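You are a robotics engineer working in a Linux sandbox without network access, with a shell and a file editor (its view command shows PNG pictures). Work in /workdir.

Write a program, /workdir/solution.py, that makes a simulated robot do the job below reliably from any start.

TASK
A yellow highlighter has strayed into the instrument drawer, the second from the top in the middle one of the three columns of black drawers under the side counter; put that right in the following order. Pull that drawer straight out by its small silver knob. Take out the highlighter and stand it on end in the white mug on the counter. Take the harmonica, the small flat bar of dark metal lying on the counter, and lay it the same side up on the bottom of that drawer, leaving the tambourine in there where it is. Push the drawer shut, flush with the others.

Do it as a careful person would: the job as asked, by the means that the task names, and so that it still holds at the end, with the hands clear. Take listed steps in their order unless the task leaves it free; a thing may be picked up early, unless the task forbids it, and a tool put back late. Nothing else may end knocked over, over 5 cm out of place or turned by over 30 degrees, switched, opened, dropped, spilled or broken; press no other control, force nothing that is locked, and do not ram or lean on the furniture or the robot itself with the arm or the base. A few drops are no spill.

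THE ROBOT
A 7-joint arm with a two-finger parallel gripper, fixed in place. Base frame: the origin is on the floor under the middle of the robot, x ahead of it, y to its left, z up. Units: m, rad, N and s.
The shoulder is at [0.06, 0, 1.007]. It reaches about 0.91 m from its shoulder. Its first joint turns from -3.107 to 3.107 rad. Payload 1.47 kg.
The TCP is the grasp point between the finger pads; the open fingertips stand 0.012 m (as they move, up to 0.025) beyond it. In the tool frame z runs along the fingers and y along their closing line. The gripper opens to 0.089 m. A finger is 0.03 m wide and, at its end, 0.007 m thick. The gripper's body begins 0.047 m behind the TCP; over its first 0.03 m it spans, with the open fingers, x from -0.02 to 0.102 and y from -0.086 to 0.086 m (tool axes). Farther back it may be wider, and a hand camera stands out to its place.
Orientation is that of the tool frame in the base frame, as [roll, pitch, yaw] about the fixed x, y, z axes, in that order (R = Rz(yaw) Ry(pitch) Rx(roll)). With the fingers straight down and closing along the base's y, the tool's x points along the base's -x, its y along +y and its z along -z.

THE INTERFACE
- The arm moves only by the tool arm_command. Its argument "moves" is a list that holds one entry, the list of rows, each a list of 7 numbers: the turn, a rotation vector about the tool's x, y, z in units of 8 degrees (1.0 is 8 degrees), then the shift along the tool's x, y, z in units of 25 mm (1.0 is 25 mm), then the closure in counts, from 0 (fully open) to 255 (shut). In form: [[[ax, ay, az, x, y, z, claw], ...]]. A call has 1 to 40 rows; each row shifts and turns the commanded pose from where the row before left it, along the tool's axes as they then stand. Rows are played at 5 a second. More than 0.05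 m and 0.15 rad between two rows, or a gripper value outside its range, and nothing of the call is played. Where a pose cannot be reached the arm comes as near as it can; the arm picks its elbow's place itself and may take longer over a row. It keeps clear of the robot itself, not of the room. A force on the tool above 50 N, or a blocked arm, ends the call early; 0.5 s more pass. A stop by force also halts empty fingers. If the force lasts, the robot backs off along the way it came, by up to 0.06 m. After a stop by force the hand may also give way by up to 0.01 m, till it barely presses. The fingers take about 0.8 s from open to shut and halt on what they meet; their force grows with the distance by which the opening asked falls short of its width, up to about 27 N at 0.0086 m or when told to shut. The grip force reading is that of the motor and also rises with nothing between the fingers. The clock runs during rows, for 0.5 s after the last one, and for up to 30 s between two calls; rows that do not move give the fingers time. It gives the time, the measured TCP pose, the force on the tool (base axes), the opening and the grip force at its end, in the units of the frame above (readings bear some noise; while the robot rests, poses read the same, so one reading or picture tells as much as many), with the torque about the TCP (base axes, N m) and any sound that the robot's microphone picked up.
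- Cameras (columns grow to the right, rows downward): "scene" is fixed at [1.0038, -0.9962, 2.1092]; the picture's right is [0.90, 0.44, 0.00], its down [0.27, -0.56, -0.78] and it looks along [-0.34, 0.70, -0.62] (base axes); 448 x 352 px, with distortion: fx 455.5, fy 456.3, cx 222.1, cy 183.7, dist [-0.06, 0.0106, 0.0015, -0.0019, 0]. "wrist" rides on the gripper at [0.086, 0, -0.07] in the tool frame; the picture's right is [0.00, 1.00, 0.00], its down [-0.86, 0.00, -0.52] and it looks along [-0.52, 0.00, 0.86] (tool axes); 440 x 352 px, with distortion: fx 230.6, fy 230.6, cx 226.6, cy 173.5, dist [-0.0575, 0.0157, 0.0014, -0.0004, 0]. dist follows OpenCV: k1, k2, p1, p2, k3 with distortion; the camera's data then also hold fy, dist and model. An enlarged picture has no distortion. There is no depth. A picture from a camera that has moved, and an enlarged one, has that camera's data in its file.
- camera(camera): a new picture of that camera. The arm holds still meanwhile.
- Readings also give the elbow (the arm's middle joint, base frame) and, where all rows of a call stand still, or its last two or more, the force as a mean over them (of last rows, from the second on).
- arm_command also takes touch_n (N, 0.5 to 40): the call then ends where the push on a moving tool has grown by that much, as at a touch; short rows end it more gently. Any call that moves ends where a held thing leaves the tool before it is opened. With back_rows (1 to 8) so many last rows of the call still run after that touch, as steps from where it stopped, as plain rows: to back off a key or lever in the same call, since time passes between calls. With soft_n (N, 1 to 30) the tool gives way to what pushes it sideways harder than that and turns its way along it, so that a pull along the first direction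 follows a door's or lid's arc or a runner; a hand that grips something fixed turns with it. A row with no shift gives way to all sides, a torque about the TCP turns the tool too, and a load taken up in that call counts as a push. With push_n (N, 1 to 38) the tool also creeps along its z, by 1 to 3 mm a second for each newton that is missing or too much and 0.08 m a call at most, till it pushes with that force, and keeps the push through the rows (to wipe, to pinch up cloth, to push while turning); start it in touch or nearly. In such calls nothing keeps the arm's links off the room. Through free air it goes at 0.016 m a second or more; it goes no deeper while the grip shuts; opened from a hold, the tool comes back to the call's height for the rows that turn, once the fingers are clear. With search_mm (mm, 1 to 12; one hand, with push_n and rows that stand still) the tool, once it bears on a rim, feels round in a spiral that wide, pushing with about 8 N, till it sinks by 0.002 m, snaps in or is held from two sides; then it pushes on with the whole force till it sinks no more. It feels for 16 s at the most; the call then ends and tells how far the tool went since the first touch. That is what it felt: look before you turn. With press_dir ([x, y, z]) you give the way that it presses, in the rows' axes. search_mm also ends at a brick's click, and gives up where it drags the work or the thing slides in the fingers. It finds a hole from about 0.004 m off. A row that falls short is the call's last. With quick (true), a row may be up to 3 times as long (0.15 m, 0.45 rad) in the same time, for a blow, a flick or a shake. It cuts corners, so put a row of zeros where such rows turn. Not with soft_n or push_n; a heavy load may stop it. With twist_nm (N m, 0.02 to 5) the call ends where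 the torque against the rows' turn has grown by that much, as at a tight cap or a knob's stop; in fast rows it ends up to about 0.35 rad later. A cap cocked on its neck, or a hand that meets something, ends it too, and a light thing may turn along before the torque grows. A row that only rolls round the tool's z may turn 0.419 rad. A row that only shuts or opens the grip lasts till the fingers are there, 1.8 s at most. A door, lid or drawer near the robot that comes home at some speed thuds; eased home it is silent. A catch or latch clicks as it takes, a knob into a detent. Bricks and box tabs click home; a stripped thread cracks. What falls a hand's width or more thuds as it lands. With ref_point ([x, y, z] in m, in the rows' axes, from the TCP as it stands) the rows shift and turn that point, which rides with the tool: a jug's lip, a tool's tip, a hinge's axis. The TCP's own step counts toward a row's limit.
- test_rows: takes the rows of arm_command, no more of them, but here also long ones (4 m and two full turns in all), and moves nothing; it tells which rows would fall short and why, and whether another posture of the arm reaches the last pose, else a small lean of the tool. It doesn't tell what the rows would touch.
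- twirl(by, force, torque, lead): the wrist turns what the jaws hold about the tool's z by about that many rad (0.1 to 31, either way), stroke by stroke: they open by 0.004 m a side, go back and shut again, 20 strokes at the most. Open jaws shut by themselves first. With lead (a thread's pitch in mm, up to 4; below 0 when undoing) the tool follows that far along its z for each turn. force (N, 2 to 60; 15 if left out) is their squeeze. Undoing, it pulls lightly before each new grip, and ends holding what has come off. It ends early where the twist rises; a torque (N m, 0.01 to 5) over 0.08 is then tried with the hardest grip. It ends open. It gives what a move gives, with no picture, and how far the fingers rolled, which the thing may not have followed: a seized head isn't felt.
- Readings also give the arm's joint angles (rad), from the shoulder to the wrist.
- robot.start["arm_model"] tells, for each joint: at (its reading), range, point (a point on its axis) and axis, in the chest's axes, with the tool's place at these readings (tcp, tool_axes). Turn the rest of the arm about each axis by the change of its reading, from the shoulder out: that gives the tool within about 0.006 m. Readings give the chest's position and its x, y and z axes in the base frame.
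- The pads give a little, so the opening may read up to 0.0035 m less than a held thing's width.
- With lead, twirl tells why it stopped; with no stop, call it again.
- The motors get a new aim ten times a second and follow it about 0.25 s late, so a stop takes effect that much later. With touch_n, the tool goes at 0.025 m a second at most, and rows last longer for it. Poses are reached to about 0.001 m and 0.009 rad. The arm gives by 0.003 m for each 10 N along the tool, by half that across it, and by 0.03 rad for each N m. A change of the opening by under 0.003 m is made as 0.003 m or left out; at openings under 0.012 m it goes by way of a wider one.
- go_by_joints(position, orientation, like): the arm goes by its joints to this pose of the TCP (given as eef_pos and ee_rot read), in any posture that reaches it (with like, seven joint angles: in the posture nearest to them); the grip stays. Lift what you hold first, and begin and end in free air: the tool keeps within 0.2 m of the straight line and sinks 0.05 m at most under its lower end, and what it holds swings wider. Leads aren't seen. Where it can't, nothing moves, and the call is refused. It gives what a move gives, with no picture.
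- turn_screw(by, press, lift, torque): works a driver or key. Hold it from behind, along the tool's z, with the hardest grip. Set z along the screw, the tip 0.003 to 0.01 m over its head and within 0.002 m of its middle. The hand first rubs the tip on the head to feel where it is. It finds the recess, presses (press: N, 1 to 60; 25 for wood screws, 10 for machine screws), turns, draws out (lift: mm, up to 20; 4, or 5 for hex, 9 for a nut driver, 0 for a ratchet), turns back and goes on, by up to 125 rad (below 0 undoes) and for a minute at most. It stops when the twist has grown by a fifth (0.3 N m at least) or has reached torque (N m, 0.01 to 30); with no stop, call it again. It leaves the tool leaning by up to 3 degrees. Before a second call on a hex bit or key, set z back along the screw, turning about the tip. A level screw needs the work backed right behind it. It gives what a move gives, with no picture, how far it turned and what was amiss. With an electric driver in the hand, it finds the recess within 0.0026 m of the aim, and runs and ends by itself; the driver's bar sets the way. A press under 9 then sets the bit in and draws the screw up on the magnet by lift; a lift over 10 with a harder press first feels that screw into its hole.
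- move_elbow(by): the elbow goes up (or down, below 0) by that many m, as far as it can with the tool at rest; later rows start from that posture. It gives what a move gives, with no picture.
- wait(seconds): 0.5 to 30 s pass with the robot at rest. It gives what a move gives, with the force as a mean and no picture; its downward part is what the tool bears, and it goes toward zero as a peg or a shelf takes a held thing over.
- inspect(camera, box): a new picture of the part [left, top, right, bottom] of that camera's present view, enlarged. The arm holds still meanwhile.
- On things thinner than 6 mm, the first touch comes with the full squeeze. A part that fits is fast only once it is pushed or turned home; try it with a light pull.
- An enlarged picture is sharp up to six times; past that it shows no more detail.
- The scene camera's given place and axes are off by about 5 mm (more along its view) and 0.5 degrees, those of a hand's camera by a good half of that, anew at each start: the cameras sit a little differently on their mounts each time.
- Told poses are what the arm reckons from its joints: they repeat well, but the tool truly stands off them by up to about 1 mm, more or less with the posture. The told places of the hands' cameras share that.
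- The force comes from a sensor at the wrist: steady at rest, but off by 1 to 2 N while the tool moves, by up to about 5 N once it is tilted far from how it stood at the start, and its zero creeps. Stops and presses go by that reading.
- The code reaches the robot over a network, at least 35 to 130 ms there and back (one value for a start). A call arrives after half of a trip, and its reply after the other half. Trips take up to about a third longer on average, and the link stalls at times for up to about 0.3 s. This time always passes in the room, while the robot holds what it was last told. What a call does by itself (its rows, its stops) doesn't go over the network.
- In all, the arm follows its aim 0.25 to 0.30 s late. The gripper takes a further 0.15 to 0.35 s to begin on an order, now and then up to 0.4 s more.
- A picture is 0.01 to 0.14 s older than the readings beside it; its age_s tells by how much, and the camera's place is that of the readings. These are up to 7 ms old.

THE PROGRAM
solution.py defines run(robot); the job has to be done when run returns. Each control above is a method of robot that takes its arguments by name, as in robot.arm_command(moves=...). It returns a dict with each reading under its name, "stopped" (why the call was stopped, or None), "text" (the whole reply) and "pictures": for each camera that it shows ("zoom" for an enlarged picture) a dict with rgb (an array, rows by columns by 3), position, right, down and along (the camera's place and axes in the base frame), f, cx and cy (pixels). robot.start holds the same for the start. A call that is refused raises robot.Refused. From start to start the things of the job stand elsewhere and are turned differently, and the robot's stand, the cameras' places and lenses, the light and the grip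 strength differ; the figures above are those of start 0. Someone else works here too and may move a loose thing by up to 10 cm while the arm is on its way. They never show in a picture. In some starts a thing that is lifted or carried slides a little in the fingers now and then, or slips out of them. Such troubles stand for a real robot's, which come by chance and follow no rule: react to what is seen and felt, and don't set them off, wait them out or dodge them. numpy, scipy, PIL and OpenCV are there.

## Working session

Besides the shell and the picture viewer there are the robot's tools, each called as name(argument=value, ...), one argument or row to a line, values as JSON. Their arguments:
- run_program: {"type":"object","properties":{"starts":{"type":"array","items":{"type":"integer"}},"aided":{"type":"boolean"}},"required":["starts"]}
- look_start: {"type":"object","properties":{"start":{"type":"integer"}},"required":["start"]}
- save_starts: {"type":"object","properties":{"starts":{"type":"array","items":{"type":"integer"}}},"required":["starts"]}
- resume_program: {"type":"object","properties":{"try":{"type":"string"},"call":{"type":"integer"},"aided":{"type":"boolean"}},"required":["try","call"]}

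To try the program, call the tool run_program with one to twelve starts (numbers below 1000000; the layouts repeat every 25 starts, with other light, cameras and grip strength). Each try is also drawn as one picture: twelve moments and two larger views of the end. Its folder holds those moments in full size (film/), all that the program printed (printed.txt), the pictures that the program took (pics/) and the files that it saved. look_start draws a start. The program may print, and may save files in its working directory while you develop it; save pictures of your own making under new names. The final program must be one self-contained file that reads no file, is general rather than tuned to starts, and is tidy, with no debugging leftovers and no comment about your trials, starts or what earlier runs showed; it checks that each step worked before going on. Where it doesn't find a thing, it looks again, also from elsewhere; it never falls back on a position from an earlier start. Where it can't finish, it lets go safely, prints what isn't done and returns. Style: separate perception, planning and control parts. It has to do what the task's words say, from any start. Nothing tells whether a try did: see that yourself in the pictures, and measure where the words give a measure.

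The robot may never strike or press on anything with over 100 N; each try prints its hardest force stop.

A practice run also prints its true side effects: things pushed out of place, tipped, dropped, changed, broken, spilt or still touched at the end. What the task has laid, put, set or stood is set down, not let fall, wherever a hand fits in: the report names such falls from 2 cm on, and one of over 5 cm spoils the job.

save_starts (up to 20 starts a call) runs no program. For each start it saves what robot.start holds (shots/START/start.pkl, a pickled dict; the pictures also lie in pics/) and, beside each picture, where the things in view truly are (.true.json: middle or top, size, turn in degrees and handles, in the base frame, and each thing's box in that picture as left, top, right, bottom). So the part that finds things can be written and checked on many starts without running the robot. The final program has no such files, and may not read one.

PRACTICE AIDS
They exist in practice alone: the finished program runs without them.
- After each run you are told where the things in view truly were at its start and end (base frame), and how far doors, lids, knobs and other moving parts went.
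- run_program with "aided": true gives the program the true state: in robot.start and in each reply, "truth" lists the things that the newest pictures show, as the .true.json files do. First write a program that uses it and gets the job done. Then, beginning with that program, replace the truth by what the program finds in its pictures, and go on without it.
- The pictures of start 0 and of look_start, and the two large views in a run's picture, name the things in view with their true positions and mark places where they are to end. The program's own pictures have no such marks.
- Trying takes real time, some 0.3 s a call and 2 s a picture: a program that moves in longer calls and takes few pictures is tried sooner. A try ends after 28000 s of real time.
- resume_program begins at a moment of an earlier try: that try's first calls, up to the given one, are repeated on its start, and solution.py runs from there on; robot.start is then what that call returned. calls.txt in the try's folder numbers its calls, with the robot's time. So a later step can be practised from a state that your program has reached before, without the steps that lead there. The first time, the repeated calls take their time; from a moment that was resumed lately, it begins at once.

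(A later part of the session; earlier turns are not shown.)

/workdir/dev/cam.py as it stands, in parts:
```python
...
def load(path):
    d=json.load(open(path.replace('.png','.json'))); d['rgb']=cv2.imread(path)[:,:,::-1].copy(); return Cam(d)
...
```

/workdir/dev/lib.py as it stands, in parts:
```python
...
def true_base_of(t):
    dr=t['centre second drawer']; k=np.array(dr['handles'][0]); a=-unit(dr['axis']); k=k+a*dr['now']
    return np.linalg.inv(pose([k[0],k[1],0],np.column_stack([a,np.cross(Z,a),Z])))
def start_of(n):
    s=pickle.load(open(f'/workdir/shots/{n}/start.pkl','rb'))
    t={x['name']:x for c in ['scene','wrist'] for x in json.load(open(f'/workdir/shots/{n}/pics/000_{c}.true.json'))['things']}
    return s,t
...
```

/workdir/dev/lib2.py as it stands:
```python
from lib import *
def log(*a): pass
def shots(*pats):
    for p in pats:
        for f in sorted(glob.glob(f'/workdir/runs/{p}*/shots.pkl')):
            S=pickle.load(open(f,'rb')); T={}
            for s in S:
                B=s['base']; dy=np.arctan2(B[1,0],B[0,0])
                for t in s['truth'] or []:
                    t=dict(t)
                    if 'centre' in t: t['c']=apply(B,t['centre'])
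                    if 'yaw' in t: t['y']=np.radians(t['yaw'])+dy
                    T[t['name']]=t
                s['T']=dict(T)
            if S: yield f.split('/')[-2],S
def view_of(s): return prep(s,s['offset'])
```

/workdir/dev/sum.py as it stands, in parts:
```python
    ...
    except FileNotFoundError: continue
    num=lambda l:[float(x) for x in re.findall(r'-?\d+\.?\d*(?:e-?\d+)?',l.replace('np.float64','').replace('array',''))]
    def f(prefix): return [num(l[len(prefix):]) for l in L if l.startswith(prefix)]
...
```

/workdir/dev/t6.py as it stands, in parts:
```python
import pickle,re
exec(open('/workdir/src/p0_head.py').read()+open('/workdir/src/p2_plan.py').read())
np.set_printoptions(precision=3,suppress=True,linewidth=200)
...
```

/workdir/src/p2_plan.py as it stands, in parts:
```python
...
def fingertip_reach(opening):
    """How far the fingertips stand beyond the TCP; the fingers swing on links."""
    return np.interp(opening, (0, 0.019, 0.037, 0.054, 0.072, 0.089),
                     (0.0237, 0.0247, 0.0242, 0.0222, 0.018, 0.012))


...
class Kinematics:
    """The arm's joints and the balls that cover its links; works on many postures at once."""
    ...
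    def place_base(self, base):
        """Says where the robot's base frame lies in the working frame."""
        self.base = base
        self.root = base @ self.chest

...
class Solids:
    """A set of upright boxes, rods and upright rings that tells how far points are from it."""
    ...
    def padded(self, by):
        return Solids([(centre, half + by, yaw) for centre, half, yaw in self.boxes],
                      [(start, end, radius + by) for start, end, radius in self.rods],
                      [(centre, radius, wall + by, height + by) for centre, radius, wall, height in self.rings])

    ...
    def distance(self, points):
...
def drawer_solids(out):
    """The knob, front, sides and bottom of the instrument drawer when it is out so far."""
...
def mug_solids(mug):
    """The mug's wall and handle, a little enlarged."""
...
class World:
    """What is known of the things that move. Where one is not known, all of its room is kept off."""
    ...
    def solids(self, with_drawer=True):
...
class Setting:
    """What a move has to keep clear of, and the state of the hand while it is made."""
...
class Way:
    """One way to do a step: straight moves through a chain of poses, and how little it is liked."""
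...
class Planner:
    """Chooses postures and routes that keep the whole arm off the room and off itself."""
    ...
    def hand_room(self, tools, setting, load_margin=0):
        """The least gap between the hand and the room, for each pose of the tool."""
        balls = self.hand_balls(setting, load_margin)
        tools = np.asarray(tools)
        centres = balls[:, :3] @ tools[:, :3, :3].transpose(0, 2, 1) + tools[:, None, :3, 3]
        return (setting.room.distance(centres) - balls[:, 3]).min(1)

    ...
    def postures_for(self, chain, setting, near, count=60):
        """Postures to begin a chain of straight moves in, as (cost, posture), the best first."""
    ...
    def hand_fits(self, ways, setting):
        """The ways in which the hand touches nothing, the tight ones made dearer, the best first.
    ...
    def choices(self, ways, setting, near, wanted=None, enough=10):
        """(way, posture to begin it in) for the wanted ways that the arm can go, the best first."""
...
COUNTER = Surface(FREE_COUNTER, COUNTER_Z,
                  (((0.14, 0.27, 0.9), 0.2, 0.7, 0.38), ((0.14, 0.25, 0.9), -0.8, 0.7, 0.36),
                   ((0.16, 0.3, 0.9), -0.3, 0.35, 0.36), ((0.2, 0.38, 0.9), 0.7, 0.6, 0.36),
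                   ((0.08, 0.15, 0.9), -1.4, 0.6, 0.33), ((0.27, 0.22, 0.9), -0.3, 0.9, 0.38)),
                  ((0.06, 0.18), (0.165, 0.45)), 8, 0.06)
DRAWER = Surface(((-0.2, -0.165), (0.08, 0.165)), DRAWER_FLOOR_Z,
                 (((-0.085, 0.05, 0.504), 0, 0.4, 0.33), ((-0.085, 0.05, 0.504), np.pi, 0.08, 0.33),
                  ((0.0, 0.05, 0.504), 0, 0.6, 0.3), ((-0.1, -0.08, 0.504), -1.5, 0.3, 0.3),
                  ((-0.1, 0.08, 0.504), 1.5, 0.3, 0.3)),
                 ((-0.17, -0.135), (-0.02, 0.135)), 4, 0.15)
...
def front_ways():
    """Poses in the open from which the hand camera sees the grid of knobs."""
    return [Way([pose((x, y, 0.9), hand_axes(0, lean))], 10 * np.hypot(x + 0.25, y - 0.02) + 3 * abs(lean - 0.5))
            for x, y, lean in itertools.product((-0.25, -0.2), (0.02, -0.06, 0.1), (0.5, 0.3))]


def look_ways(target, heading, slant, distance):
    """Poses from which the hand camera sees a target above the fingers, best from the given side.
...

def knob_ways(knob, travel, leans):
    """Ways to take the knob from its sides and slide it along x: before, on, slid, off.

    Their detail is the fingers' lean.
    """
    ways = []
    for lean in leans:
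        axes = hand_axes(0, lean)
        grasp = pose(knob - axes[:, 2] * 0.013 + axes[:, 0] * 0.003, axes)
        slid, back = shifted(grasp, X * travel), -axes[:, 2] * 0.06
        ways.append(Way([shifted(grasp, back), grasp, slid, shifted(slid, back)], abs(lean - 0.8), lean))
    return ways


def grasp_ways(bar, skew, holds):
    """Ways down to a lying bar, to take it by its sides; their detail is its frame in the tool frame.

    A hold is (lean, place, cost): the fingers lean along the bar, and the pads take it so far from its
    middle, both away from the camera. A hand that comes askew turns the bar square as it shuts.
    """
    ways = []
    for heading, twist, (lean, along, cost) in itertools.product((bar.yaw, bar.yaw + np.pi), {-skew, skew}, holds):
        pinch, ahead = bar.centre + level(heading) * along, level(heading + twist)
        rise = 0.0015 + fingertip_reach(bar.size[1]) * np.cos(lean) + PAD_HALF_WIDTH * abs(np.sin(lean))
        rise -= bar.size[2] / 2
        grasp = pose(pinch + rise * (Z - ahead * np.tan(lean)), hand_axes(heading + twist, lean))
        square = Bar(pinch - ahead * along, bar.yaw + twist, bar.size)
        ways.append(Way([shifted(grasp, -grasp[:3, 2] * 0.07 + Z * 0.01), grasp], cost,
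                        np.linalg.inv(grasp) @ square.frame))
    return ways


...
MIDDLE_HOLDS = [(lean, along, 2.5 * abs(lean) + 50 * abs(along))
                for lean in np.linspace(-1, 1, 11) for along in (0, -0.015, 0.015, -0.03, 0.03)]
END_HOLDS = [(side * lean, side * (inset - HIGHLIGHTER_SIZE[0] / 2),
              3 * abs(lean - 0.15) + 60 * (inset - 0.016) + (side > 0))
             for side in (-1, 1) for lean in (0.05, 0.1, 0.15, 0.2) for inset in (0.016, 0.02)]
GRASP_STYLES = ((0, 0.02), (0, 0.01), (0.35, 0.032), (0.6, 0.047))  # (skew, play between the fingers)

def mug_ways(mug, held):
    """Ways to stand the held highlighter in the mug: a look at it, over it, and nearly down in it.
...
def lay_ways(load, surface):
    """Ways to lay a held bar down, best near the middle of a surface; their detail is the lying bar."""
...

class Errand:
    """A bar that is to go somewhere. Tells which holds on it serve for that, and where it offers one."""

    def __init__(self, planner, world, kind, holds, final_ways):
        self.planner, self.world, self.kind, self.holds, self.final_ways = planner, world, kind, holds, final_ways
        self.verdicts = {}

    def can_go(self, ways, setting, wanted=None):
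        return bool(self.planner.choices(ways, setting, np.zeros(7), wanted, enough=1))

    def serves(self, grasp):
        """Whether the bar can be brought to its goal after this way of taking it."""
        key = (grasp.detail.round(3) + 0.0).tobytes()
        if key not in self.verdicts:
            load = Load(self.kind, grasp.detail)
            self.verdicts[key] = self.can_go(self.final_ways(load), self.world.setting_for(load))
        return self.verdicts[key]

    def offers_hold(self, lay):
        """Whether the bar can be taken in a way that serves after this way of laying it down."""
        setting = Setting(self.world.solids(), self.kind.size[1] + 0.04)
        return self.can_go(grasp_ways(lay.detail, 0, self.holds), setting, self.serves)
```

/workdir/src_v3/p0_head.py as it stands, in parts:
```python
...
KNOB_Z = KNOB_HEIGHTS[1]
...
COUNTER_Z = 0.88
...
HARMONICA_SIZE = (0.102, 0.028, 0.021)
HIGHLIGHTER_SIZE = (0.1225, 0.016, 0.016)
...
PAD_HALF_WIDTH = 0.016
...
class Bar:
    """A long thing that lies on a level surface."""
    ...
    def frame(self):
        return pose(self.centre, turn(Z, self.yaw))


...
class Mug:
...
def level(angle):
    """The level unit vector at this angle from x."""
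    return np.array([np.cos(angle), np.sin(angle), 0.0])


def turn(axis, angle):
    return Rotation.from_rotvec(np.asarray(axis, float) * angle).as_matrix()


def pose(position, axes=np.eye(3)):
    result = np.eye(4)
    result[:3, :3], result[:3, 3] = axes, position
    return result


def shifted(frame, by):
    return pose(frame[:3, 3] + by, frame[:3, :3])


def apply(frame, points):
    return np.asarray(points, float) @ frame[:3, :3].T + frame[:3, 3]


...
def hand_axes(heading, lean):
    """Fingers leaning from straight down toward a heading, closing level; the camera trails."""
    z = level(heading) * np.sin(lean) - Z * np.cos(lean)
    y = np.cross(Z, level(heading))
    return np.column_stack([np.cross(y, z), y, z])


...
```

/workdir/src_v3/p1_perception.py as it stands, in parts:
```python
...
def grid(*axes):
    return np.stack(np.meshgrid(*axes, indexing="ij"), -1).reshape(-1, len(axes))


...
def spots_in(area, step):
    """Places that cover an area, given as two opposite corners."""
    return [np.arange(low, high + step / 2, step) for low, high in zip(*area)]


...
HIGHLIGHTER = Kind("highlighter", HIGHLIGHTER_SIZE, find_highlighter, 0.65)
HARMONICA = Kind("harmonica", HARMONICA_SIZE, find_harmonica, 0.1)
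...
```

```bash
cd /workdir; cat > dev/t29.py <<'E'
from lib2 import *
np.set_printoptions(precision=3)
seed=int(sys.argv[1]); N=int(sys.argv[2]); rng=np.random.default_rng(seed)
ST=[start_of(n) for n in range(15)]
def first(P,w,kind,holds,wanted):
    for i,(skew,play) in enumerate(GRASP_STYLES):
        se=Setting(w.solids(),kind.size[1]+play)
        ch=P.choices(grasp_ways(w.bars[kind],skew,holds),se,np.zeros(7),wanted=wanted,enough=1)
        if ch: return i,ch[0][0]
    return None
for k in range(N):
    n=rng.integers(15); s,t=ST[n]; B=true_base_of(t)
    K=Kinematics(s); K.place_base(B); P=Planner(K)
    while True:
        mug=Mug(np.array([rng.uniform(.04,.25),rng.uniform(.13,.4),COUNTER_Z]),rng.uniform(-np.pi,np.pi))
        bar=Bar(np.array([rng.uniform(.02,.26),rng.uniform(.13,.4),COUNTER_Z+.0105]),rng.uniform(0,np.pi),HARMONICA_SIZE)
        pts=apply(bar.frame,grid(np.linspace(-.051,.051,11),(-.014,.014),[0.01]))
        gap=mug_solids(mug).distance(pts).min()
        if gap>0.018: break
    w=World(.26,mug,False,np.array([-.026,-.06])); w.bars[HARMONICA]=bar
    w.bars[HIGHLIGHTER]=Bar(np.array([-.075,.091,.512]),float(sys.argv[3]) if len(sys.argv)>3 else 0,HIGHLIGHTER_SIZE)
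    t0=time.time()
    e=Errand(P,w,HIGHLIGHTER,END_HOLDS,lambda load: mug_ways(w.mug,load.held))
    a=first(P,w,HIGHLIGHTER,END_HOLDS,e.serves)
    del w.bars[HIGHLIGHTER]; w.mug_filled=True
    e=Errand(P,w,HARMONICA,MIDDLE_HOLDS,lambda load: lay_ways(load,DRAWER))
    b=first(P,w,HARMONICA,MIDDLE_HOLDS,e.serves); c=b or first(P,w,HARMONICA,MIDDLE_HOLDS,None)
    print('OK ' if a and b else 'REL' if a and c else 'BAD',n,B[:2,3],'mug',mug.foot[:2],round(mug.handle_yaw,2),'har',bar.centre[:2],round(bar.yaw,2),'gap',round(float(gap),3),'hl',a and (a[0],round(a[1].cost,1)),'h',c and (c[0],round(c[1].cost,1)),round(time.time()-t0,1),flush=True)
E
grep -h '^highlighter Bar' runs/017*/log.txt | head -3; cd dev; export OMP_NUM_THREADS=1 OPENBLAS_NUM_THREADS=1; Y=$(grep -h '^highlighter Bar' ../runs/017*/log.txt | head -1 | sed 's/.*yaw=np.float64(\([-0-9.]*\)).*/\1/'); echo $Y; (timeout 500 python3 t29.py 1 150 $Y > /tmp/mc1.txt & timeout 500 python3 t29.py 2 150 $Y > /tmp/mc2.txt; wait); cat /tmp/mc[12].txt | cut -c1-3 | sort | uniq -c; grep -hv '^OK' /tmp/mc[12].txt | head -50
```

```text
highlighter Bar(centre=array([-0.074 ,  0.0939,  0.512 ]), yaw=np.float64(-0.005920367320510354), size=(0.1225, 0.016, 0.016)) 1.06
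highlighter Bar(centre=array([-0.0725,  0.0938,  0.512 ]), yaw=np.float64(-0.006), size=(0.1225, 0.016, 0.016)) 1.05
highlighter Bar(centre=array([-0.0754,  0.0927,  0.512 ]), yaw=np.float64(-0.004920367320510353), size=(0.1225, 0.016, 0.016)) 1.04
-0.005920367320510354
     16 BAD
    276 OK 
      8 REL
BAD 3 [-0.586  0.271] mug [0.154 0.205] -2.13 har [0.253 0.269] 0.36 gap 0.024 hl (0, np.float64(0.7)) h None 0.5
BAD 10 [-0.585  0.221] mug [0.193 0.364] -2.83 har [0.184 0.249] 1.31 gap 0.021 hl (0, np.float64(0.7)) h None 4.3
BAD 10 [-0.585  0.221] mug [0.106 0.228] 0.34 har [0.242 0.131] 0.51 gap 0.097 hl (0, np.float64(0.7)) h None 0.8
REL 9 [-0.586  0.271] mug [0.142 0.257] 2.34 har [0.053 0.245] 1.68 gap 0.019 hl (0, np.float64(0.7)) h (3, np.float64(6.2)) 0.5
REL 5 [-0.586  0.271] mug [0.165 0.351] -1.93 har [0.239 0.392] 2.24 gap 0.028 hl (0, np.float64(0.7)) h (0, np.float64(4.5)) 0.3
BAD 2 [-0.586  0.221] mug [0.09  0.346] 0.89 har [0.212 0.238] 1.41 gap 0.087 hl (0, np.float64(0.7)) h None 2.7
BAD 0 [-0.636  0.271] mug [0.051 0.357] 1.52 har [0.253 0.132] 1.37 gap 0.22 hl (0, np.float64(0.7)) h None 0.4
BAD 13 [-0.536  0.272] mug [0.137 0.26 ] -1.1 har [0.209 0.145] 0.71 gap 0.038 hl (0, np.float64(0.7)) h None 0.9
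BAD 9 [-0.586  0.271] mug [0.233 0.198] -1.71 har [0.257 0.374] 1.67 gap 0.082 hl (0, np.float64(0.7)) h None 0.3
BAD 7 [-0.586  0.221] mug [0.133 0.147] -0.81 har [0.227 0.212] 1.01 gap 0.02 hl (0, np.float64(0.7)) h None 0.3
BAD 12 [-0.586  0.271] mug [0.128 0.23 ] 2.05 har [0.249 0.353] 1.42 gap 0.083 hl (0, np.float64(0.7)) h None 0.3
REL 7 [-0.586  0.221] mug [0.167 0.367] 2.5 har [0.257 0.22 ] 1.47 gap 0.082 hl (0, np.float64(0.7)) h (3, np.float64(4.1)) 1.1
BAD 0 [-0.636  0.271] mug [0.162 0.274] -3.01 har [0.247 0.171] 1.74 gap 0.041 hl (0, np.float64(0.7)) h None 0.3
BAD 5 [-0.586  0.271] mug [0.083 0.292] 0.48 har [0.218 0.152] 1.17 gap 0.125 hl (0, np.float64(0.7)) h None 1.0
REL 0 [-0.636  0.271] mug [0.125 0.269] -0.93 har [0.196 0.158] 0.19 gap 0.03 hl (0, np.float64(0.7)) h (0, np.float64(3.6)) 0.6
BAD 12 [-0.586  0.271] mug [0.052 0.204] 0.99 har [0.155 0.171] 1.36 gap 0.052 hl (0, np.float64(0.7)) h None 0.8
REL 10 [-0.585  0.221] mug [0.049 0.342] 1.09 har [0.247 0.212] 1.56 gap 0.159 hl (0, np.float64(0.7)) h (3, np.float64(4.4)) 1.2
BAD 0 [-0.636  0.271] mug [0.061 0.17 ] 0.41 har [0.257 0.209] 0.62 gap 0.067 hl (0, np.float64(0.7)) h None 0.5
BAD 2 [-0.586  0.221] mug [0.098 0.337] -0.89 har [0.217 0.326] 2.0 gap 0.049 hl (0, np.float64(0.7)) h None 0.5
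BAD 0 [-0.636  0.271] mug [0.126 0.364] -1.93 har [0.219 0.346] 1.64 gap 0.035 hl (0, np.float64(0.7)) h None 0.3
REL 2 [-0.586  0.221] mug [0.069 0.28 ] 0.66 har [0.124 0.224] 0.74 gap 0.022 hl (0, np.float64(0.7)) h (0, np.float64(4.0)) 0.6
BAD 1 [-0.586  0.32 ] mug [0.154 0.2  ] 1.81 har [0.26  0.167] 0.78 gap 0.041 hl (0, np.float64(0.7)) h None 0.3
REL 1 [-0.586  0.32 ] mug [0.077 0.235] -1.67 har [0.166 0.232] 1.64 gap 0.033 hl (0, np.float64(0.7)) h (2, np.float64(6.1)) 0.4
REL 7 [-0.586  0.221] mug [0.165 0.377] -2.15 har [0.203 0.193] 0.87 gap 0.106 hl (0, np.float64(0.7)) h (3, np.float64(3.5)) 4.2
```

```bash
cd /workdir; cat > dev/t30.py <<'E'
from lib2 import *
import re
np.set_printoptions(precision=3)
ST=[start_of(n) for n in range(15)]
g0=grasp_ways
def tilted(bar,skew,holds,tilt,play):
    out=[]
    for w in g0(bar,skew,holds):
        for s in {-tilt,tilt}:
            G=w.chain[1]; sq=G@w.detail; c=sq[:3,3]; R=turn(sq[:3,0],s); M=pose(c-R@c+Z*(0.021+play/2)*np.sin(tilt),R); G2=M@G
            out.append(Way([shifted(G2,-G2[:3,2]*.07+Z*.01),G2],w.cost,w.detail))
    return out
for l in open('/tmp/mc1.txt').readlines()+open('/tmp/mc2.txt').readlines():
    if not l.startswith('BAD'): continue
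    v=[float(x) for x in re.findall(r'-?\d+\.?\d*',l.split(' hl')[0])]; n=int(v[0]); s,t=ST[n]; B=true_base_of(t)
    K=Kinematics(s); K.place_base(B); P=Planner(K)
    mug=Mug(np.array([v[3],v[4],COUNTER_Z]),v[5]); bar=Bar(np.array([v[6],v[7],COUNTER_Z+.0105]),v[8],HARMONICA_SIZE)
    w=World(.26,mug,True,np.array([-.026,-.06])); w.bars[HARMONICA]=bar
    res=[]
    def test(skew,play,tilt,holds=MIDDLE_HOLDS,PP=P,ww=w):
        se=Setting(ww.solids(),.028+play); return int(bool(PP.choices(tilted(bar,skew,holds,tilt,play),se,np.zeros(7),enough=1)))
    H2=[(lean, along, 2.5*abs(lean)+50*abs(along)) for lean in np.linspace(-1.2,1.2,25) for along in (0,-.015,.015,-.03,.03,-.04,.04)]
    ST4=GRASP_STYLES
    print(n,v[3:], 'skew.8',test(.8,.06,0),'tilt.2',[test(a,b,.2) for a,b in ST4],'tilt.35',[test(a,b,.35) for a,b in ST4],'fine',[test(a,b,0,H2) for a,b in ST4+((.8,.06),)],'nomug',[test(a,b,0,ww=replace(w,mug=Mug(np.array([0,2,.88]),0))) for a,b in ST4],flush=True)
E
cd dev; python3 t30.py
```

```text
3 [0.154, 0.205, -2.13, 0.253, 0.269, 0.36, 0.024] skew.8 0 tilt.2 [0, 0, 1, 1] tilt.35 [1, 0, 1, 1] fine [0, 0, 1, 0, 0] nomug [1, 1, 1, 1]
10 [0.193, 0.364, -2.83, 0.184, 0.249, 1.31, 0.021] skew.8 1 tilt.2 [1, 1, 1, 1] tilt.35 [1, 0, 1, 1] fine [0, 0, 0, 1, 1] nomug [0, 0, 0, 1]
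10 [0.106, 0.228, 0.34, 0.242, 0.131, 0.51, 0.097] skew.8 0 tilt.2 [0, 0, 1, 1] tilt.35 [1, 0, 1, 1] fine [0, 0, 0, 0, 0] nomug [0, 0, 0, 1]
2 [0.09, 0.346, 0.89, 0.212, 0.238, 1.41, 0.087] skew.8 1 tilt.2 [0, 0, 1, 1] tilt.35 [1, 0, 1, 1] fine [0, 0, 0, 0, 1] nomug [0, 0, 0, 1]
0 [0.051, 0.357, 1.52, 0.253, 0.132, 1.37, 0.22] skew.8 0 tilt.2 [0, 0, 0, 0] tilt.35 [0, 0, 0, 1] fine [0, 0, 0, 0, 0] nomug [0, 0, 0, 0]
13 [0.137, 0.26, -1.1, 0.209, 0.145, 0.71, 0.038] skew.8 0 tilt.2 [0, 0, 1, 1] tilt.35 [0, 0, 1, 1] fine [0, 0, 0, 0, 1] nomug [0, 0, 0, 1]
9 [0.233, 0.198, -1.71, 0.257, 0.374, 1.67, 0.082] skew.8 1 tilt.2 [0, 0, 0, 1] tilt.35 [0, 0, 1, 1] fine [0, 0, 0, 0, 1] nomug [0, 0, 0, 1]
7 [0.133, 0.147, -0.81, 0.227, 0.212, 1.01, 0.02] skew.8 1 tilt.2 [0, 0, 1, 1] tilt.35 [1, 0, 1, 1] fine [0, 0, 0, 0, 1] nomug [0, 0, 0, 1]
12 [0.128, 0.23, 2.05, 0.249, 0.353, 1.42, 0.083] skew.8 1 tilt.2 [0, 0, 1, 1] tilt.35 [1, 0, 1, 1] fine [0, 0, 0, 1, 1] nomug [0, 0, 1, 1]
0 [0.162, 0.274, -3.01, 0.247, 0.171, 1.74, 0.041] skew.8 0 tilt.2 [0, 0, 0, 0] tilt.35 [0, 0, 0, 1] fine [0, 0, 0, 0, 0] nomug [0, 0, 0, 1]
5 [0.083, 0.292, 0.48, 0.218, 0.152, 1.17, 0.125] skew.8 1 tilt.2 [0, 0, 0, 1] tilt.35 [1, 0, 1, 1] fine [0, 0, 0, 0, 1] nomug [0, 0, 0, 0]
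12 [0.052, 0.204, 0.99, 0.155, 0.171, 1.36, 0.052] skew.8 0 tilt.2 [0, 0, 0, 0] tilt.35 [0, 0, 0, 0] fine [0, 0, 0, 0, 0] nomug [0, 0, 1, 1]
0 [0.061, 0.17, 0.41, 0.257, 0.209, 0.62, 0.067] skew.8 0 tilt.2 [0, 0, 1, 1] tilt.35 [1, 0, 1, 1] fine [0, 0, 0, 0, 0] nomug [0, 0, 1, 1]
2 [0.098, 0.337, -0.89, 0.217, 0.326, 2.0, 0.049] skew.8 0 tilt.2 [0, 0, 0, 0] tilt.35 [0, 0, 0, 0] fine [0, 0, 0, 0, 0] nomug [0, 0, 1, 1]
0 [0.126, 0.364, -1.93, 0.219, 0.346, 1.64, 0.035] skew.8 0 tilt.2 [0, 0, 0, 0] tilt.35 [0, 0, 1, 0] fine [0, 0, 0, 0, 0] nomug [0, 0, 0, 1]
1 [0.154, 0.2, 1.81, 0.26, 0.167, 0.78, 0.041] skew.8 0 tilt.2 [0, 0, 0, 0] tilt.35 [0, 0, 0, 0] fine [0, 0, 0, 0, 0] nomug [0, 0, 1, 1]
```

```bash
cd /workdir; cat > dev/t31.py <<'E'
from lib2 import *
s,t=start_of(0); K=Kinematics(s); P=Planner(K); q0=np.zeros(7)
def first(P,w,kind,holds,wanted):
    for i,(skew,play) in enumerate(GRASP_STYLES):
        se=Setting(w.solids(),kind.size[1]+play)
        if P.choices(grasp_ways(w.bars[kind],skew,holds),se,q0,wanted=wanted,enough=1): return True
for yaw in map(float,sys.argv[1:]):
  print('yaw',yaw)
  for y in np.arange(0.62,0.0,-0.1):
    row=[]
    for x in np.arange(-0.736,-0.28,0.05):
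        K.place_base(pose((x,y,0),turn(Z,np.radians(yaw))))
        w=World(0,Mug(np.array([.13,.28,.88]),1.5),False,np.array([-.026,-.06])); c=''
        ok=lambda ways,se:bool(P.choices(ways,se,q0,enough=1))
        c+='.' if ok(front_ways(),Setting(w.solids().padded(.025),.089)) else 'F'
        c+='.' if ok(knob_ways(np.array([0,0,KNOB_Z]),-.26,[.55,.7,.85,1.0]),Setting(w.solids(False),.04)) else 'K'
        w.out=.26; w.bars[HIGHLIGHTER]=Bar(np.array([-.075,.091,.512]),0,HIGHLIGHTER_SIZE)
        c+='.' if ok(look_ways(*DRAWER.looks[0]),Setting(w.solids(),.04)) else 'L'
        c+='.' if first(P,w,HIGHLIGHTER,END_HOLDS,None) else 'G'
        e=Errand(P,w,HIGHLIGHTER,END_HOLDS,lambda load: mug_ways(w.mug,load.held))
        c+='.' if first(P,w,HIGHLIGHTER,END_HOLDS,e.serves) else 'M'
        row.append(c)
    print('%.2f'%y,*row,flush=True)
print('    ',*['%.2f'%x for x in np.arange(-0.736,-0.28,0.05)])
E
cd dev; export OMP_NUM_THREADS=1 OPENBLAS_NUM_THREADS=1; (python3 t31.py 0 -45 > /tmp/a.txt & python3 t31.py -90 45 > /tmp/b.txt; wait); cat /tmp/a.txt /tmp/b.txt
```

```text
yaw 0.0
0.62 .K.GM .K.GM .K... .K... .K... ..... ..... ..... ..... .....
0.52 .K... .K... ..... ..... ..... ..... ..... ..... ..... .....
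0.42 ..... ..... ..... ..... ..... ..... ..... ..... ..... .....
0.32 ..... ..... ..... ..... ..... ..... ..... ..... ..... .....
0.22 ..... ..... ..... ..... ..... ..... ..... ..... ...GM ...GM
0.12 ..... ..... ..... .K... .K... .K... .K... .K... .K.GM .K.GM
0.02 ..... ..... .K... .K... .K... .K... FK... FK... FK.GM FKLGM
yaw -45.0
0.62 .K.GM .K... .K... .K... ..... ..... ..... ..... ..... .....
0.52 .K... .K... ..... ..... ..... ..... ..... ..... ..... .....
0.42 ..... ..... ..... ..... ..... ..... ..... ..... ..... .....
0.32 ..... ..... ..... ..... ..... ..... ..... ..... ..... .....
0.22 ..... ..... ..... ..... ..... .K... .K... .K... .K.GM .K.GM
0.12 ..... ..... ..... .K... .K... .K... .K.GM .K.GM .K.GM FKLGM
0.02 ..... .K... .K... .K... .K... .K... .K.GM FK.GM FK.GM FKLGM
     -0.74 -0.69 -0.64 -0.59 -0.54 -0.49 -0.44 -0.39 -0.34 -0.29
yaw -90.0
0.62 .K.GM .K.GM .K... .K... ..... ..... ..... ..... ..... .....
0.52 .K... .K... ..... ..... ..... ..... ..... ..... ..... .....
0.42 .K... ..... ..... ..... ..... ..... ..... ..... ..... .....
0.32 ..... ..... ..... ..... ..... ..... ..... ..... ..... ...GM
0.22 ..... ..... ..... .K... .K... .K... .K... .K.GM .K.GM .K.GM
0.12 ..... ..... .K... .K... .K... .K... .K... .K.GM .K.GM FK.GM
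0.02 ....M ..... .K... .K... .K... .K... .K... FK.GM FKLGM FKLGM
yaw 45.0
0.62 .K.GM .K.GM .K.GM .K... .K... .K... .K... .K... ..... .....
0.52 .K.GM .K... .K... .K... ..... ..... ..... ..... ..... .....
0.42 .K... ..... ..... ..... ..... ..... ..... ..... ..... .....
0.32 ..... ..... ..... ..... ..... ..... ..... ..... ..... .....
0.22 ..... ..... ..... ..... ..... ..... .K... .K... .K... .K.GM
0.12 ..... ..... ..... ..... .K... .K... .K... .K.GM .K.GM .K.GM
0.02 ..... ..... .K... .K... .K... .K... .K... .K.GM .K.GM FKLGM
     -0.74 -0.69 -0.64 -0.59 -0.54 -0.49 -0.44 -0.39 -0.34 -0.29
```

```bash
cd /workdir; for d in runs/017*; do echo $(grep -h '^ERR fine' $d/log.txt | cut -c10-30) $(grep -h '^knob' $d/log.txt); done; cat > dev/t32.py <<'E'
from lib2 import *
s,t=start_of(0); K=Kinematics(s); P=Planner(K); q0=np.zeros(7)
def kw(knob,travel,h,lean,lean2=None):
    axes=hand_axes(h,lean); g=pose(knob-axes[:,2]*.013+axes[:,0]*.003,axes)
    a2=hand_axes(h,lean if lean2 is None else lean2); sl=pose(knob+X*travel-a2[:,2]*.013+a2[:,0]*.003,a2)
    return [Way([shifted(g,-axes[:,2]*.06),g,sl,shifted(sl,-a2[:,2]*.06)],0)]
L=(.25,.4,.55,.7,.85,1.0,1.15,1.3,1.45)
for x,y,yaw in ((-.586,.271,-45),(-.486,.22,-45),(-.586,.12,-45),(-.486,.12,-45),(-.386,.22,-45),(-.536,.22,-90),(-.536,.02,0),(-.686,.52,0),(-.586,.62,-45)):
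    K.place_base(pose((x,y,0),turn(Z,np.radians(yaw)))); w=World(0,Mug(np.array([.13,.28,.88]),1.5)); se=Setting(w.solids(False),.04)
    print(x,y,yaw,*['%.1f:'%h+''.join(('#' if P.choices(kw(np.array([0,0,KNOB_Z]),-.26,h,l),se,q0,enough=1) else '.' if P.hand_fits(kw(np.array([0,0,KNOB_Z]),-.26,h,l),se) else 'x') for l in L) for h in (-.9,-.6,-.3,0,.3,.6,.9)],flush=True)
E
cd dev; python3 t32.py
```

```text
[1.7 4.7] -0.3 offset knob [ 0.92 3.62 575.36] 0.54 knob [ 0.02 6. 575.36] 0.56
[3.8 4.5] 0.0 offset knob [ 2.02 4.38 576. ] 0.56 knob [ -0. 4. 576.] 0.57
[-0.8 1.7] -0.0 offs knob [ 0.5 1.38 576. ] 0.48 knob [ -3. 1.38 576. ] 0.57
[-2.6 1.9] -0.2 offs knob [ 9.9 1.5 576.5] 0.53 knob [ -2.26 2. 576. ] 0.57
[-3.1 1.5] 0.4 offse knob [ -0. 0.26 576. ] 0.54 knob [ -4.5 -1.24 576. ] 0.58
[1. 5.2] 0.0 offset knob [ -3.88 3.88 576. ] 0.55 knob [ -2.14 3.62 575.24] 0.57
[-2.4 -1.8] 0.1 offse knob [ -4.38 -1.26 576. ] 0.55 knob [ -2.46 -1.5 576. ] 0.57
[-4.1 0.9] 0.5 offse knob [ -1.86 0.24 575. ] 0.53 knob [ -9.62 -1.88 576. ] 0.55
[-8.4 3.6] 0.0 offse knob [ -8.88 2.5 576. ] 0.47 knob [-10.5 2.26 576. ] 0.53
[-0.8 0.2] -0.1 offs knob [ -2.62 0.26 576. ] 0.58 knob [ -0.48 0.76 576. ] 0.58
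[-3.7 4. ] -0.3 offs knob [ 13.38 2.36 576. ] 0.54 knob [ 0.38 4. 576. ] 0.57
[-1.6 1.9] 0.1 offse knob [ -3.9 2.38 576. ] 0.55 knob [ -5.26 1.88 576. ] 0.53
-0.586 0.271 -45 -0.9:xxxxxxxxx -0.6:xxxxxxxxx -0.3:xx##..... 0.0:xx###.... 0.3:xx####### 0.6:xxxxxxxxx 0.9:xxxxxxxxx
-0.486 0.22 -45 -0.9:xxxxxxxxx -0.6:xxxxxxxxx -0.3:xx....... 0.0:xx....... 0.3:xx##..... 0.6:xxxxxxxxx 0.9:xxxxxxxxx
-0.586 0.12 -45 -0.9:xxxxxxxxx -0.6:xxxxxxxxx -0.3:xx....... 0.0:xx....... 0.3:xx##..... 0.6:xxxxxxxxx 0.9:xxxxxxxxx
-0.486 0.12 -45 -0.9:xxxxxxxxx -0.6:xxxxxxxxx -0.3:xx....... 0.0:xx....... 0.3:xx....... 0.6:xxxxxxxxx 0.9:xxxxxxxxx
-0.386 0.22 -45 -0.9:xxxxxxxxx -0.6:xxxxxxxxx -0.3:xx....... 0.0:xx....... 0.3:xx....... 0.6:xxxxxxxxx 0.9:xxxxxxxxx
-0.536 0.22 -90 -0.9:xxxxxxxxx -0.6:xxxxxxxxx -0.3:xx....... 0.0:xx....... 0.3:xx..##### 0.6:xxxxxxxxx 0.9:xxxxxxxxx
-0.536 0.02 0 -0.9:xxxxxxxxx -0.6:xxxxxxxxx -0.3:xx....... 0.0:xx....... 0.3:xx....... 0.6:xxxxxxxxx 0.9:xxxxxxxxx
-0.686 0.52 0 -0.9:xxxxxxxxx -0.6:xxxxxxxxx -0.3:xxxxxxxxx 0.0:xxxxxxxxx 0.3:xxxxxxxxx 0.6:xxxxxxxxx 0.9:xxxxxxxxx
-0.586 0.62 -45 -0.9:xxxxxxxxx -0.6:xxxxxxxxx -0.3:xxx#####x 0.0:xxxxxxxxx 0.3:xxxxxxxxx 0.6:xxxxxxxxx 0.9:xxxxxxxxx
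```

```bash
cd /workdir; cat > dev/t33.py <<'E'
exec(open('t32.py').read().split('L=(')[0])
for l in (.1,.15,.2,.25,.3,.35,.4):
    print(l,[round(float(P.hand_room(np.array(kw(np.array([0,0,KNOB_Z]),-.26,h,.55,l)[0].chain[2:3]),Setting(Solids(boxes=drawer_solids(.26).boxes),o))[0]),4) for h in (0,.3,.4) for o in (.016,.04)])
for x,y,yaw in ((-.586,.271,-45),(-.486,.22,-45),(-.586,.12,-45),(-.486,.12,-45),(-.386,.22,-45),(-.386,.32,-90),(-.536,.22,-90),(-.486,.22,-90),(-.536,.02,0),(-.536,.12,0),(-.686,.52,0),(-.586,.62,-45)):
    K.place_base(pose((x,y,0),turn(Z,np.radians(yaw)))); w=World(0,Mug(np.array([.13,.28,.88]),1.5)); se=Setting(w.solids(False),.04)
    print(x,y,yaw,*['%.1f:'%h+''.join(('#' if P.choices(kw(np.array([0,0,KNOB_Z]),-.26,h,.6,l),se,q0,enough=1) else '.' if P.hand_fits(kw(np.array([0,0,KNOB_Z]),-.26,h,.6,l),se) else 'x') for l in (.2,.3,.4,.6)) for h in (-.4,-.3,0,.3,.4)],flush=True)
E
cd dev; python3 t33.py
```

```text
0.1 [-0.0028, -0.0028, -0.0042, -0.0042, -0.0077, -0.0077]
0.15 [-0.0015, -0.0015, -0.0014, -0.0014, -0.0041, -0.0041]
0.2 [0.0005, 0.0005, 0.0007, 0.0007, -0.0006, -0.0006]
0.25 [0.0033, 0.0033, 0.0035, 0.0019, 0.0029, 0.0001]
0.3 [0.0067, 0.0067, 0.0051, 0.0017, 0.0044, -0.0001]
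0.35 [0.0077, 0.008, 0.0048, 0.0015, 0.0042, -0.0003]
0.4 [0.0075, 0.0078, 0.0047, 0.0014, 0.004, -0.0004]
-0.586 0.271 -45 -0.4:xxxx -0.3:#### 0.0:#### 0.3:#### 0.4:xxxx
-0.486 0.22 -45 -0.4:xxxx -0.3:.... 0.0:##.. 0.3:#### 0.4:xxxx
-0.586 0.12 -45 -0.4:xxxx -0.3:.... 0.0:##.. 0.3:#### 0.4:xxxx
-0.486 0.12 -45 -0.4:xxxx -0.3:.... 0.0:.... 0.3:.... 0.4:xxxx
-0.386 0.22 -45 -0.4:xxxx -0.3:.... 0.0:.... 0.3:.... 0.4:xxxx
-0.386 0.32 -90 -0.4:xxxx -0.3:#### 0.0:#### 0.3:#### 0.4:xxxx
-0.536 0.22 -90 -0.4:xxxx -0.3:.... 0.0:.... 0.3:.... 0.4:xxxx
-0.486 0.22 -90 -0.4:xxxx -0.3:.... 0.0:.... 0.3:.... 0.4:xxxx
-0.536 0.02 0 -0.4:xxxx -0.3:.... 0.0:.... 0.3:.... 0.4:xxxx
-0.536 0.12 0 -0.4:xxxx -0.3:.... 0.0:.... 0.3:.... 0.4:xxxx
-0.686 0.52 0 -0.4:xxxx -0.3:xxxx 0.0:xxxx 0.3:xxxx 0.4:xxxx
-0.586 0.62 -45 -0.4:xxxx -0.3:xxxx 0.0:xxxx 0.3:xxxx 0.4:xxxx
```

```bash
cd /workdir; python3 - <<'E'
p='src/p2_plan.py'; s=open(p).read()
a=s.index('def knob_ways'); b=s.index('def grasp_ways')
s=s[:a]+'''KNOB_APPROACHES = tuple(itertools.product((0, -0.27, 0.27), (0.55, 0.7, 0.85, 1.0, 1.2, 1.4)))


def knob_ways(knob, travel, approaches):
    """Ways to take the knob from its sides and slide it along x: before, on, slid, off.

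    Their detail is the approach, which is the fingers' heading and lean.
    """
    ways = []
    for heading, lean in approaches:
        axes = hand_axes(heading, lean)
        grasp = pose(knob - axes[:, 2] * 0.013 + axes[:, 0] * 0.003, axes)
        slid, back = shifted(grasp, X * travel), -axes[:, 2] * 0.06
        ways.append(Way([shifted(grasp, back), grasp, slid, shifted(slid, back)],
                        abs(lean - 0.8) + 2 * abs(heading), (heading, lean)))
    return ways


'''+s[b:]
s=s.replace("(0.35, 0.032), (0.6, 0.047))  # (skew, play between the fingers)","(0.35, 0.032), (0.6, 0.047), (0.8, 0.06))  # (skew, play of the fingers)")
s=s.replace('''class Errand:''','''def drag_ways(bar, obstacles):
    """Ways to draw a bar along the counter under the shut fingertips: over, on, drawn, off.

    Their detail is the bar as it then lies.
    """
    corners = apply(bar.frame, grid(np.linspace(-0.5, 0.5, 7), (-0.5, 0.5), [0.5]) * bar.size)
    needed = min(0.012, obstacles.distance(corners).min() - 0.001)
    ways = []
    for place in grid(*spots_in(COUNTER.lay_area, 0.03), [bar.centre[2]]):
        shift = place - bar.centre
        if obstacles.distance(corners + np.linspace(0, 1, 20)[:, None, None] * shift).min() < needed:
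            continue
        for heading, lean in itertools.product(np.radians(np.arange(-80, 81, 20)), (-0.9, -0.6, 0.3, 0.6, 0.9)):
            axes = hand_axes(heading + np.pi * (lean < 0), lean)
            edge = (np.sign(lean) * PAD_HALF_WIDTH, 0, fingertip_reach(0))
            press = pose(bar.centre + Z * bar.size[2] / 2 - axes @ edge, axes)
            drawn = shifted(press, shift)
            ways.append(Way([shifted(press, Z * 0.04), press, drawn, shifted(drawn, Z * 0.04)],
                            10 * np.linalg.norm(shift) + 0.3 * abs(lean), replace(bar, centre=place)))
    return ways


class Errand:''')
s=s.replace('''        setting = Setting(self.world.solids(), self.kind.size[1] + 0.04)
        return self.can_go(grasp_ways(lay.detail, 0, self.holds), setting, self.serves)''','''        key = lay.detail.frame.tobytes()
        if key not in self.verdicts:
            setting = Setting(self.world.solids(), self.kind.size[1] + 0.04)
            self.verdicts[key] = self.can_go(grasp_ways(lay.detail, 0, self.holds), setting, self.serves)
        return self.verdicts[key]''')
open(p,'w').write(s)
E
cat > dev/t34.py <<'E'
from lib2 import *
import re
np.set_printoptions(precision=3)
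ST=[start_of(n) for n in range(15)]
for l in open('/tmp/mc1.txt').readlines()+open('/tmp/mc2.txt').readlines():
    if not l.startswith('BAD'): continue
    v=[float(x) for x in re.findall(r'-?\d+\.?\d*',l.split(' hl')[0])]; n=int(v[0]); s,t=ST[n]; B=true_base_of(t)
    K=Kinematics(s); K.place_base(B); P=Planner(K)
    mug=Mug(np.array([v[3],v[4],COUNTER_Z]),v[5]); bar=Bar(np.array([v[6],v[7],COUNTER_Z+.0105]),v[8],HARMONICA_SIZE)
    w=World(.26,mug,True,np.array([-.026,-.06])); t0=time.time()
    e=Errand(P,w,HARMONICA,MIDDLE_HOLDS,lambda load: lay_ways(load,DRAWER))
    ways=drag_ways(bar,w.solids()); se=Setting(w.solids(),0); fit=P.hand_fits(ways,se)
    a=P.choices(ways,se,np.zeros(7),enough=1); b=P.choices(ways,se,np.zeros(7),e.offers_hold,enough=1)
    print(n,v[3:],len(ways),len(fit),len(a),len(b),b and (b[0][0].detail.centre,b[0][0].chain[1][:3,2]),round(time.time()-t0,1),flush=True)
E
cd dev; python3 t34.py
```

```text
3 [0.154, 0.205, -2.13, 0.253, 0.269, 0.36, 0.024] 630 56 6 6 (array([0.15, 0.36, 0.89]), array([ 0.6  , -0.504, -0.622])) 1.1
10 [0.193, 0.364, -2.83, 0.184, 0.249, 1.31, 0.021] 585 185 6 5 (array([0.09, 0.24, 0.89]), array([ 0.278,  0.101, -0.955])) 7.1
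10 [0.106, 0.228, 0.34, 0.242, 0.131, 0.51, 0.097] 0 0 0 0 [] 0.0
2 [0.09, 0.346, 0.89, 0.212, 0.238, 1.41, 0.087] 495 106 5 6 (array([0.12, 0.18, 0.89]), array([ 0.531, -0.193, -0.825])) 8.2
0 [0.051, 0.357, 1.52, 0.253, 0.132, 1.37, 0.22] 1035 52 6 6 (array([0.06, 0.18, 0.89]), array([ 0.6  , -0.504, -0.622])) 1.1
13 [0.137, 0.26, -1.1, 0.209, 0.145, 0.71, 0.038] 0 0 0 0 [] 0.0
9 [0.233, 0.198, -1.71, 0.257, 0.374, 1.67, 0.082] 1530 602 6 6 (array([0.12, 0.36, 0.89]), array([ 0.531, -0.193, -0.825])) 5.9
7 [0.133, 0.147, -0.81, 0.227, 0.212, 1.01, 0.02] 945 186 6 6 (array([0.15, 0.3 , 0.89]), array([ 0.282, -0.489, -0.825])) 1.9
12 [0.128, 0.23, 2.05, 0.249, 0.353, 1.42, 0.083] 585 147 6 6 (array([0.15, 0.39, 0.89]), array([ 0.531, -0.193, -0.825])) 1.5
0 [0.162, 0.274, -3.01, 0.247, 0.171, 1.74, 0.041] 0 0 0 0 [] 0.0
5 [0.083, 0.292, 0.48, 0.218, 0.152, 1.17, 0.125] 270 20 6 0 [] 2.8
12 [0.052, 0.204, 0.99, 0.155, 0.171, 1.36, 0.052] 495 0 0 0 [] 0.1
0 [0.061, 0.17, 0.41, 0.257, 0.209, 0.62, 0.067] 945 70 6 6 (array([0.15, 0.3 , 0.89]), array([ 0.6  , -0.504, -0.622])) 1.0
2 [0.098, 0.337, -0.89, 0.217, 0.326, 2.0, 0.049] 135 0 0 0 [] 0.1
0 [0.126, 0.364, -1.93, 0.219, 0.346, 1.64, 0.035] 45 0 0 0 [] 0.0
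1 [0.154, 0.2, 1.81, 0.26, 0.167, 0.78, 0.041] 0 0 0 0 [] 0.0
```

```bash
cd /workdir; cat /tmp/mc[12].txt | sed 's/.* h (\([0-9]\).*/\1/; s/.*h None.*/None/' | sort | uniq -c; cat > dev/t35.py <<'E'
from lib2 import *
np.set_printoptions(precision=2)
for n in range(15):
    s,t=start_of(n); B=true_base_of(t); dy=np.arctan2(B[1,0],B[0,0]); K=Kinematics(s); K.place_base(B); P=Planner(K)
    m=t['mug']; y=np.radians(m['yaw'])+dy; c=apply(B,m['centre'])-0.019*level(y); h=t['harmonica']; hc=apply(B,h['centre'])
    bar=Bar(hc,np.radians(h['yaw'])+dy,HARMONICA_SIZE); mug=Mug(np.array([*c[:2],COUNTER_Z]),y)
    w=World(.26,mug,True,np.array([-.026,-.06])); w.bars[HARMONICA]=bar; out=[]
    for skew,play in GRASP_STYLES:
        se=Setting(w.solids(),.028+play); fit=P.hand_fits(grasp_ways(bar,skew,MIDDLE_HOLDS),se)
        out.append('%d/%d'%(sum(bool(P.postures_for(x.chain,se,np.zeros(7))) for x in fit),len(fit)))
    print(n,hc[:2],round(np.degrees(bar.yaw)%180),*out,flush=True)
E
cd dev; python3 t35.py
```

```text
    238 0
      2 1
     30 2
     14 3
     16 None
0 [0.1  0.18] 90 0/0 0/0 16/16 26/26 18/18
1 [0.03 0.15] 8 40/42 40/42 66/72 41/44 36/38
2 [0.16 0.17] 152 29/34 30/34 46/59 24/38 9/18
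3 [0.15 0.33] 140 34/34 34/34 63/63 41/41 26/28
4 [0.12 0.18] 32 8/18 8/18 23/48 33/57 28/53
5 [0.02 0.28] 131 66/73 66/73 112/120 100/104 95/95
6 [0.24 0.35] 150 26/26 26/26 35/35 24/24 18/18
7 [0.25 0.15] 10 7/15 7/15 11/17 5/8 0/0
8 [0.22 0.29] 123 30/30 30/30 35/35 34/36 30/34
9 [0.18 0.18] 173 0/3 0/3 1/5 2/8 4/10
10 [0.1  0.38] 90 20/20 20/20 55/55 65/65 57/57
11 [0.19 0.39] 116 5/5 7/7 22/22 13/14 10/10
12 [0.08 0.13] 79 28/29 28/29 27/33 24/35 18/22
13 [0.22 0.23] 146 9/9 8/9 14/18 32/37 10/18
14 [0.21 0.18] 115 16/26 16/26 39/59 45/66 49/73
```

```bash
cd /workdir; cat > dev/t36.py <<'E'
from lib2 import *
seed=int(sys.argv[1]); rng=np.random.default_rng(seed); ST=[start_of(n) for n in range(15)]; out=[]; T0=time.time(); N=0
while time.time()-T0<420:
    n=rng.integers(15); s,t=ST[n]; B=true_base_of(t); K=Kinematics(s); K.place_base(B); P=Planner(K)
    while True:
        mug=Mug(np.array([rng.uniform(.04,.25),rng.uniform(.13,.4),COUNTER_Z]),rng.uniform(-np.pi,np.pi))
        bar=Bar(np.array([rng.uniform(.02,.255),rng.uniform(.13,.4),COUNTER_Z+.0105]),rng.uniform(0,np.pi),HARMONICA_SIZE)
        if mug_solids(mug).distance(apply(bar.frame,grid(np.linspace(-.051,.051,11),(-.014,.014),[0.01]))).min()>0.018: break
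    w=World(.26,mug,True,np.array([-.026,-.06])); w.bars[HARMONICA]=bar; N+=1
    if not any(P.choices(grasp_ways(bar,a,MIDDLE_HOLDS),Setting(w.solids(),.028+b),np.zeros(7),enough=1) for a,b in GRASP_STYLES[:4]): out.append((n,mug.foot,mug.handle_yaw,bar.centre,bar.yaw))
pickle.dump((N,out),open(f'/workdir/dev/bad{seed}.pkl','wb')); print(N,len(out))
E
cd dev; export OMP_NUM_THREADS=1 OPENBLAS_NUM_THREADS=1; (python3 t36.py 1 & python3 t36.py 2; wait)
```

```text
2351 113
2415 121
```

```bash
cd /workdir; cat > dev/t37.py <<'E'
from lib2 import *
exec(open('t30.py').read().split('for l in open')[0].split('np.set_printoptions(precision=3)')[1])
res=[]
H2=[(lean, along, 2.5*abs(lean)+50*abs(along)) for lean in np.linspace(-1.2,1.2,25) for along in (0,-.015,.015,-.03,.03,-.04,.04)]
for n,mf,my,bc,by in pickle.load(open(f'bad{sys.argv[1]}.pkl','rb'))[1][:60]:
    s,t=ST[n]; B=true_base_of(t); K=Kinematics(s); K.place_base(B); P=Planner(K)
    mug=Mug(mf,my); bar=Bar(bc,by,HARMONICA_SIZE); r={}
    for filled in (True,False):
        w=World(.26,mug,filled,np.array([-.026,-.06])); free=w.solids(); w.bars[HARMONICA]=bar; room=w.solids()
        test=lambda styles,tilt,holds=MIDDLE_HOLDS: any(P.choices(tilted(bar,a,holds,tilt,b),Setting(room,.028+b),np.zeros(7),enough=1) for a,b in styles)
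        f='F' if filled else 'E'
        r[f+'skew']=test(GRASP_STYLES,0)
        r[f+'fine']=r[f+'skew'] or test(GRASP_STYLES,0,H2)
        r[f+'tilt.2']=r[f+'skew'] or test(GRASP_STYLES[:4],.2)
        r[f+'tilt.2s']=r[f+'skew'] or test(GRASP_STYLES[1:3],.2)
        pw=[]
        for heading, lean in itertools.product(np.radians(np.arange(-100, 101, 20)), (-0.9, -0.6,-.3, 0.3, 0.6, 0.9)):
          for al in (-.035,0,.035):
            axes = hand_axes(heading + np.pi * (lean < 0), lean); edge = (np.sign(lean) * PAD_HALF_WIDTH, 0, fingertip_reach(0))
            press = pose(bar.centre+level(by)*al + Z * bar.size[2] / 2 - axes @ edge, axes); pw.append(Way([shifted(press,Z*.04),press],abs(al),al))
        r[f+'press']=r[f+'skew'] or bool(P.choices([x for x in pw if x.detail==0],Setting(free,0),np.zeros(7),enough=1))
        r[f+'pressend']=r[f+'press'] or bool(P.choices(pw,Setting(free,0),np.zeros(7),enough=1))
    res.append(r); pickle.dump(res,open(f'/tmp/res{sys.argv[1]}.pkl','wb'))
E
cd dev; export OMP_NUM_THREADS=1 OPENBLAS_NUM_THREADS=1; (timeout 550 python3 t37.py 1 & timeout 550 python3 t37.py 2; wait); python3 -c "
import pickle
R=pickle.load(open('/tmp/res1.pkl','rb'))+pickle.load(open('/tmp/res2.pkl','rb')); print(len(R))
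for k in R[0]: print(k,round(sum(r[k] for r in R)/len(R),2))
print(sum(r['Efine'] or r['Etilt.2s'] for r in R)/len(R), sum(r['Efine'] or r['Epress'] for r in R)/len(R))"
```

```text
120
Fskew 0.33
Ffine 0.53
Ftilt.2 0.64
Ftilt.2s 0.55
Fpress 0.64
Fpressend 0.88
Eskew 0.57
Efine 0.69
Etilt.2 0.82
Etilt.2s 0.75
Epress 0.79
Epressend 0.95
0.7916666666666666 0.85
```

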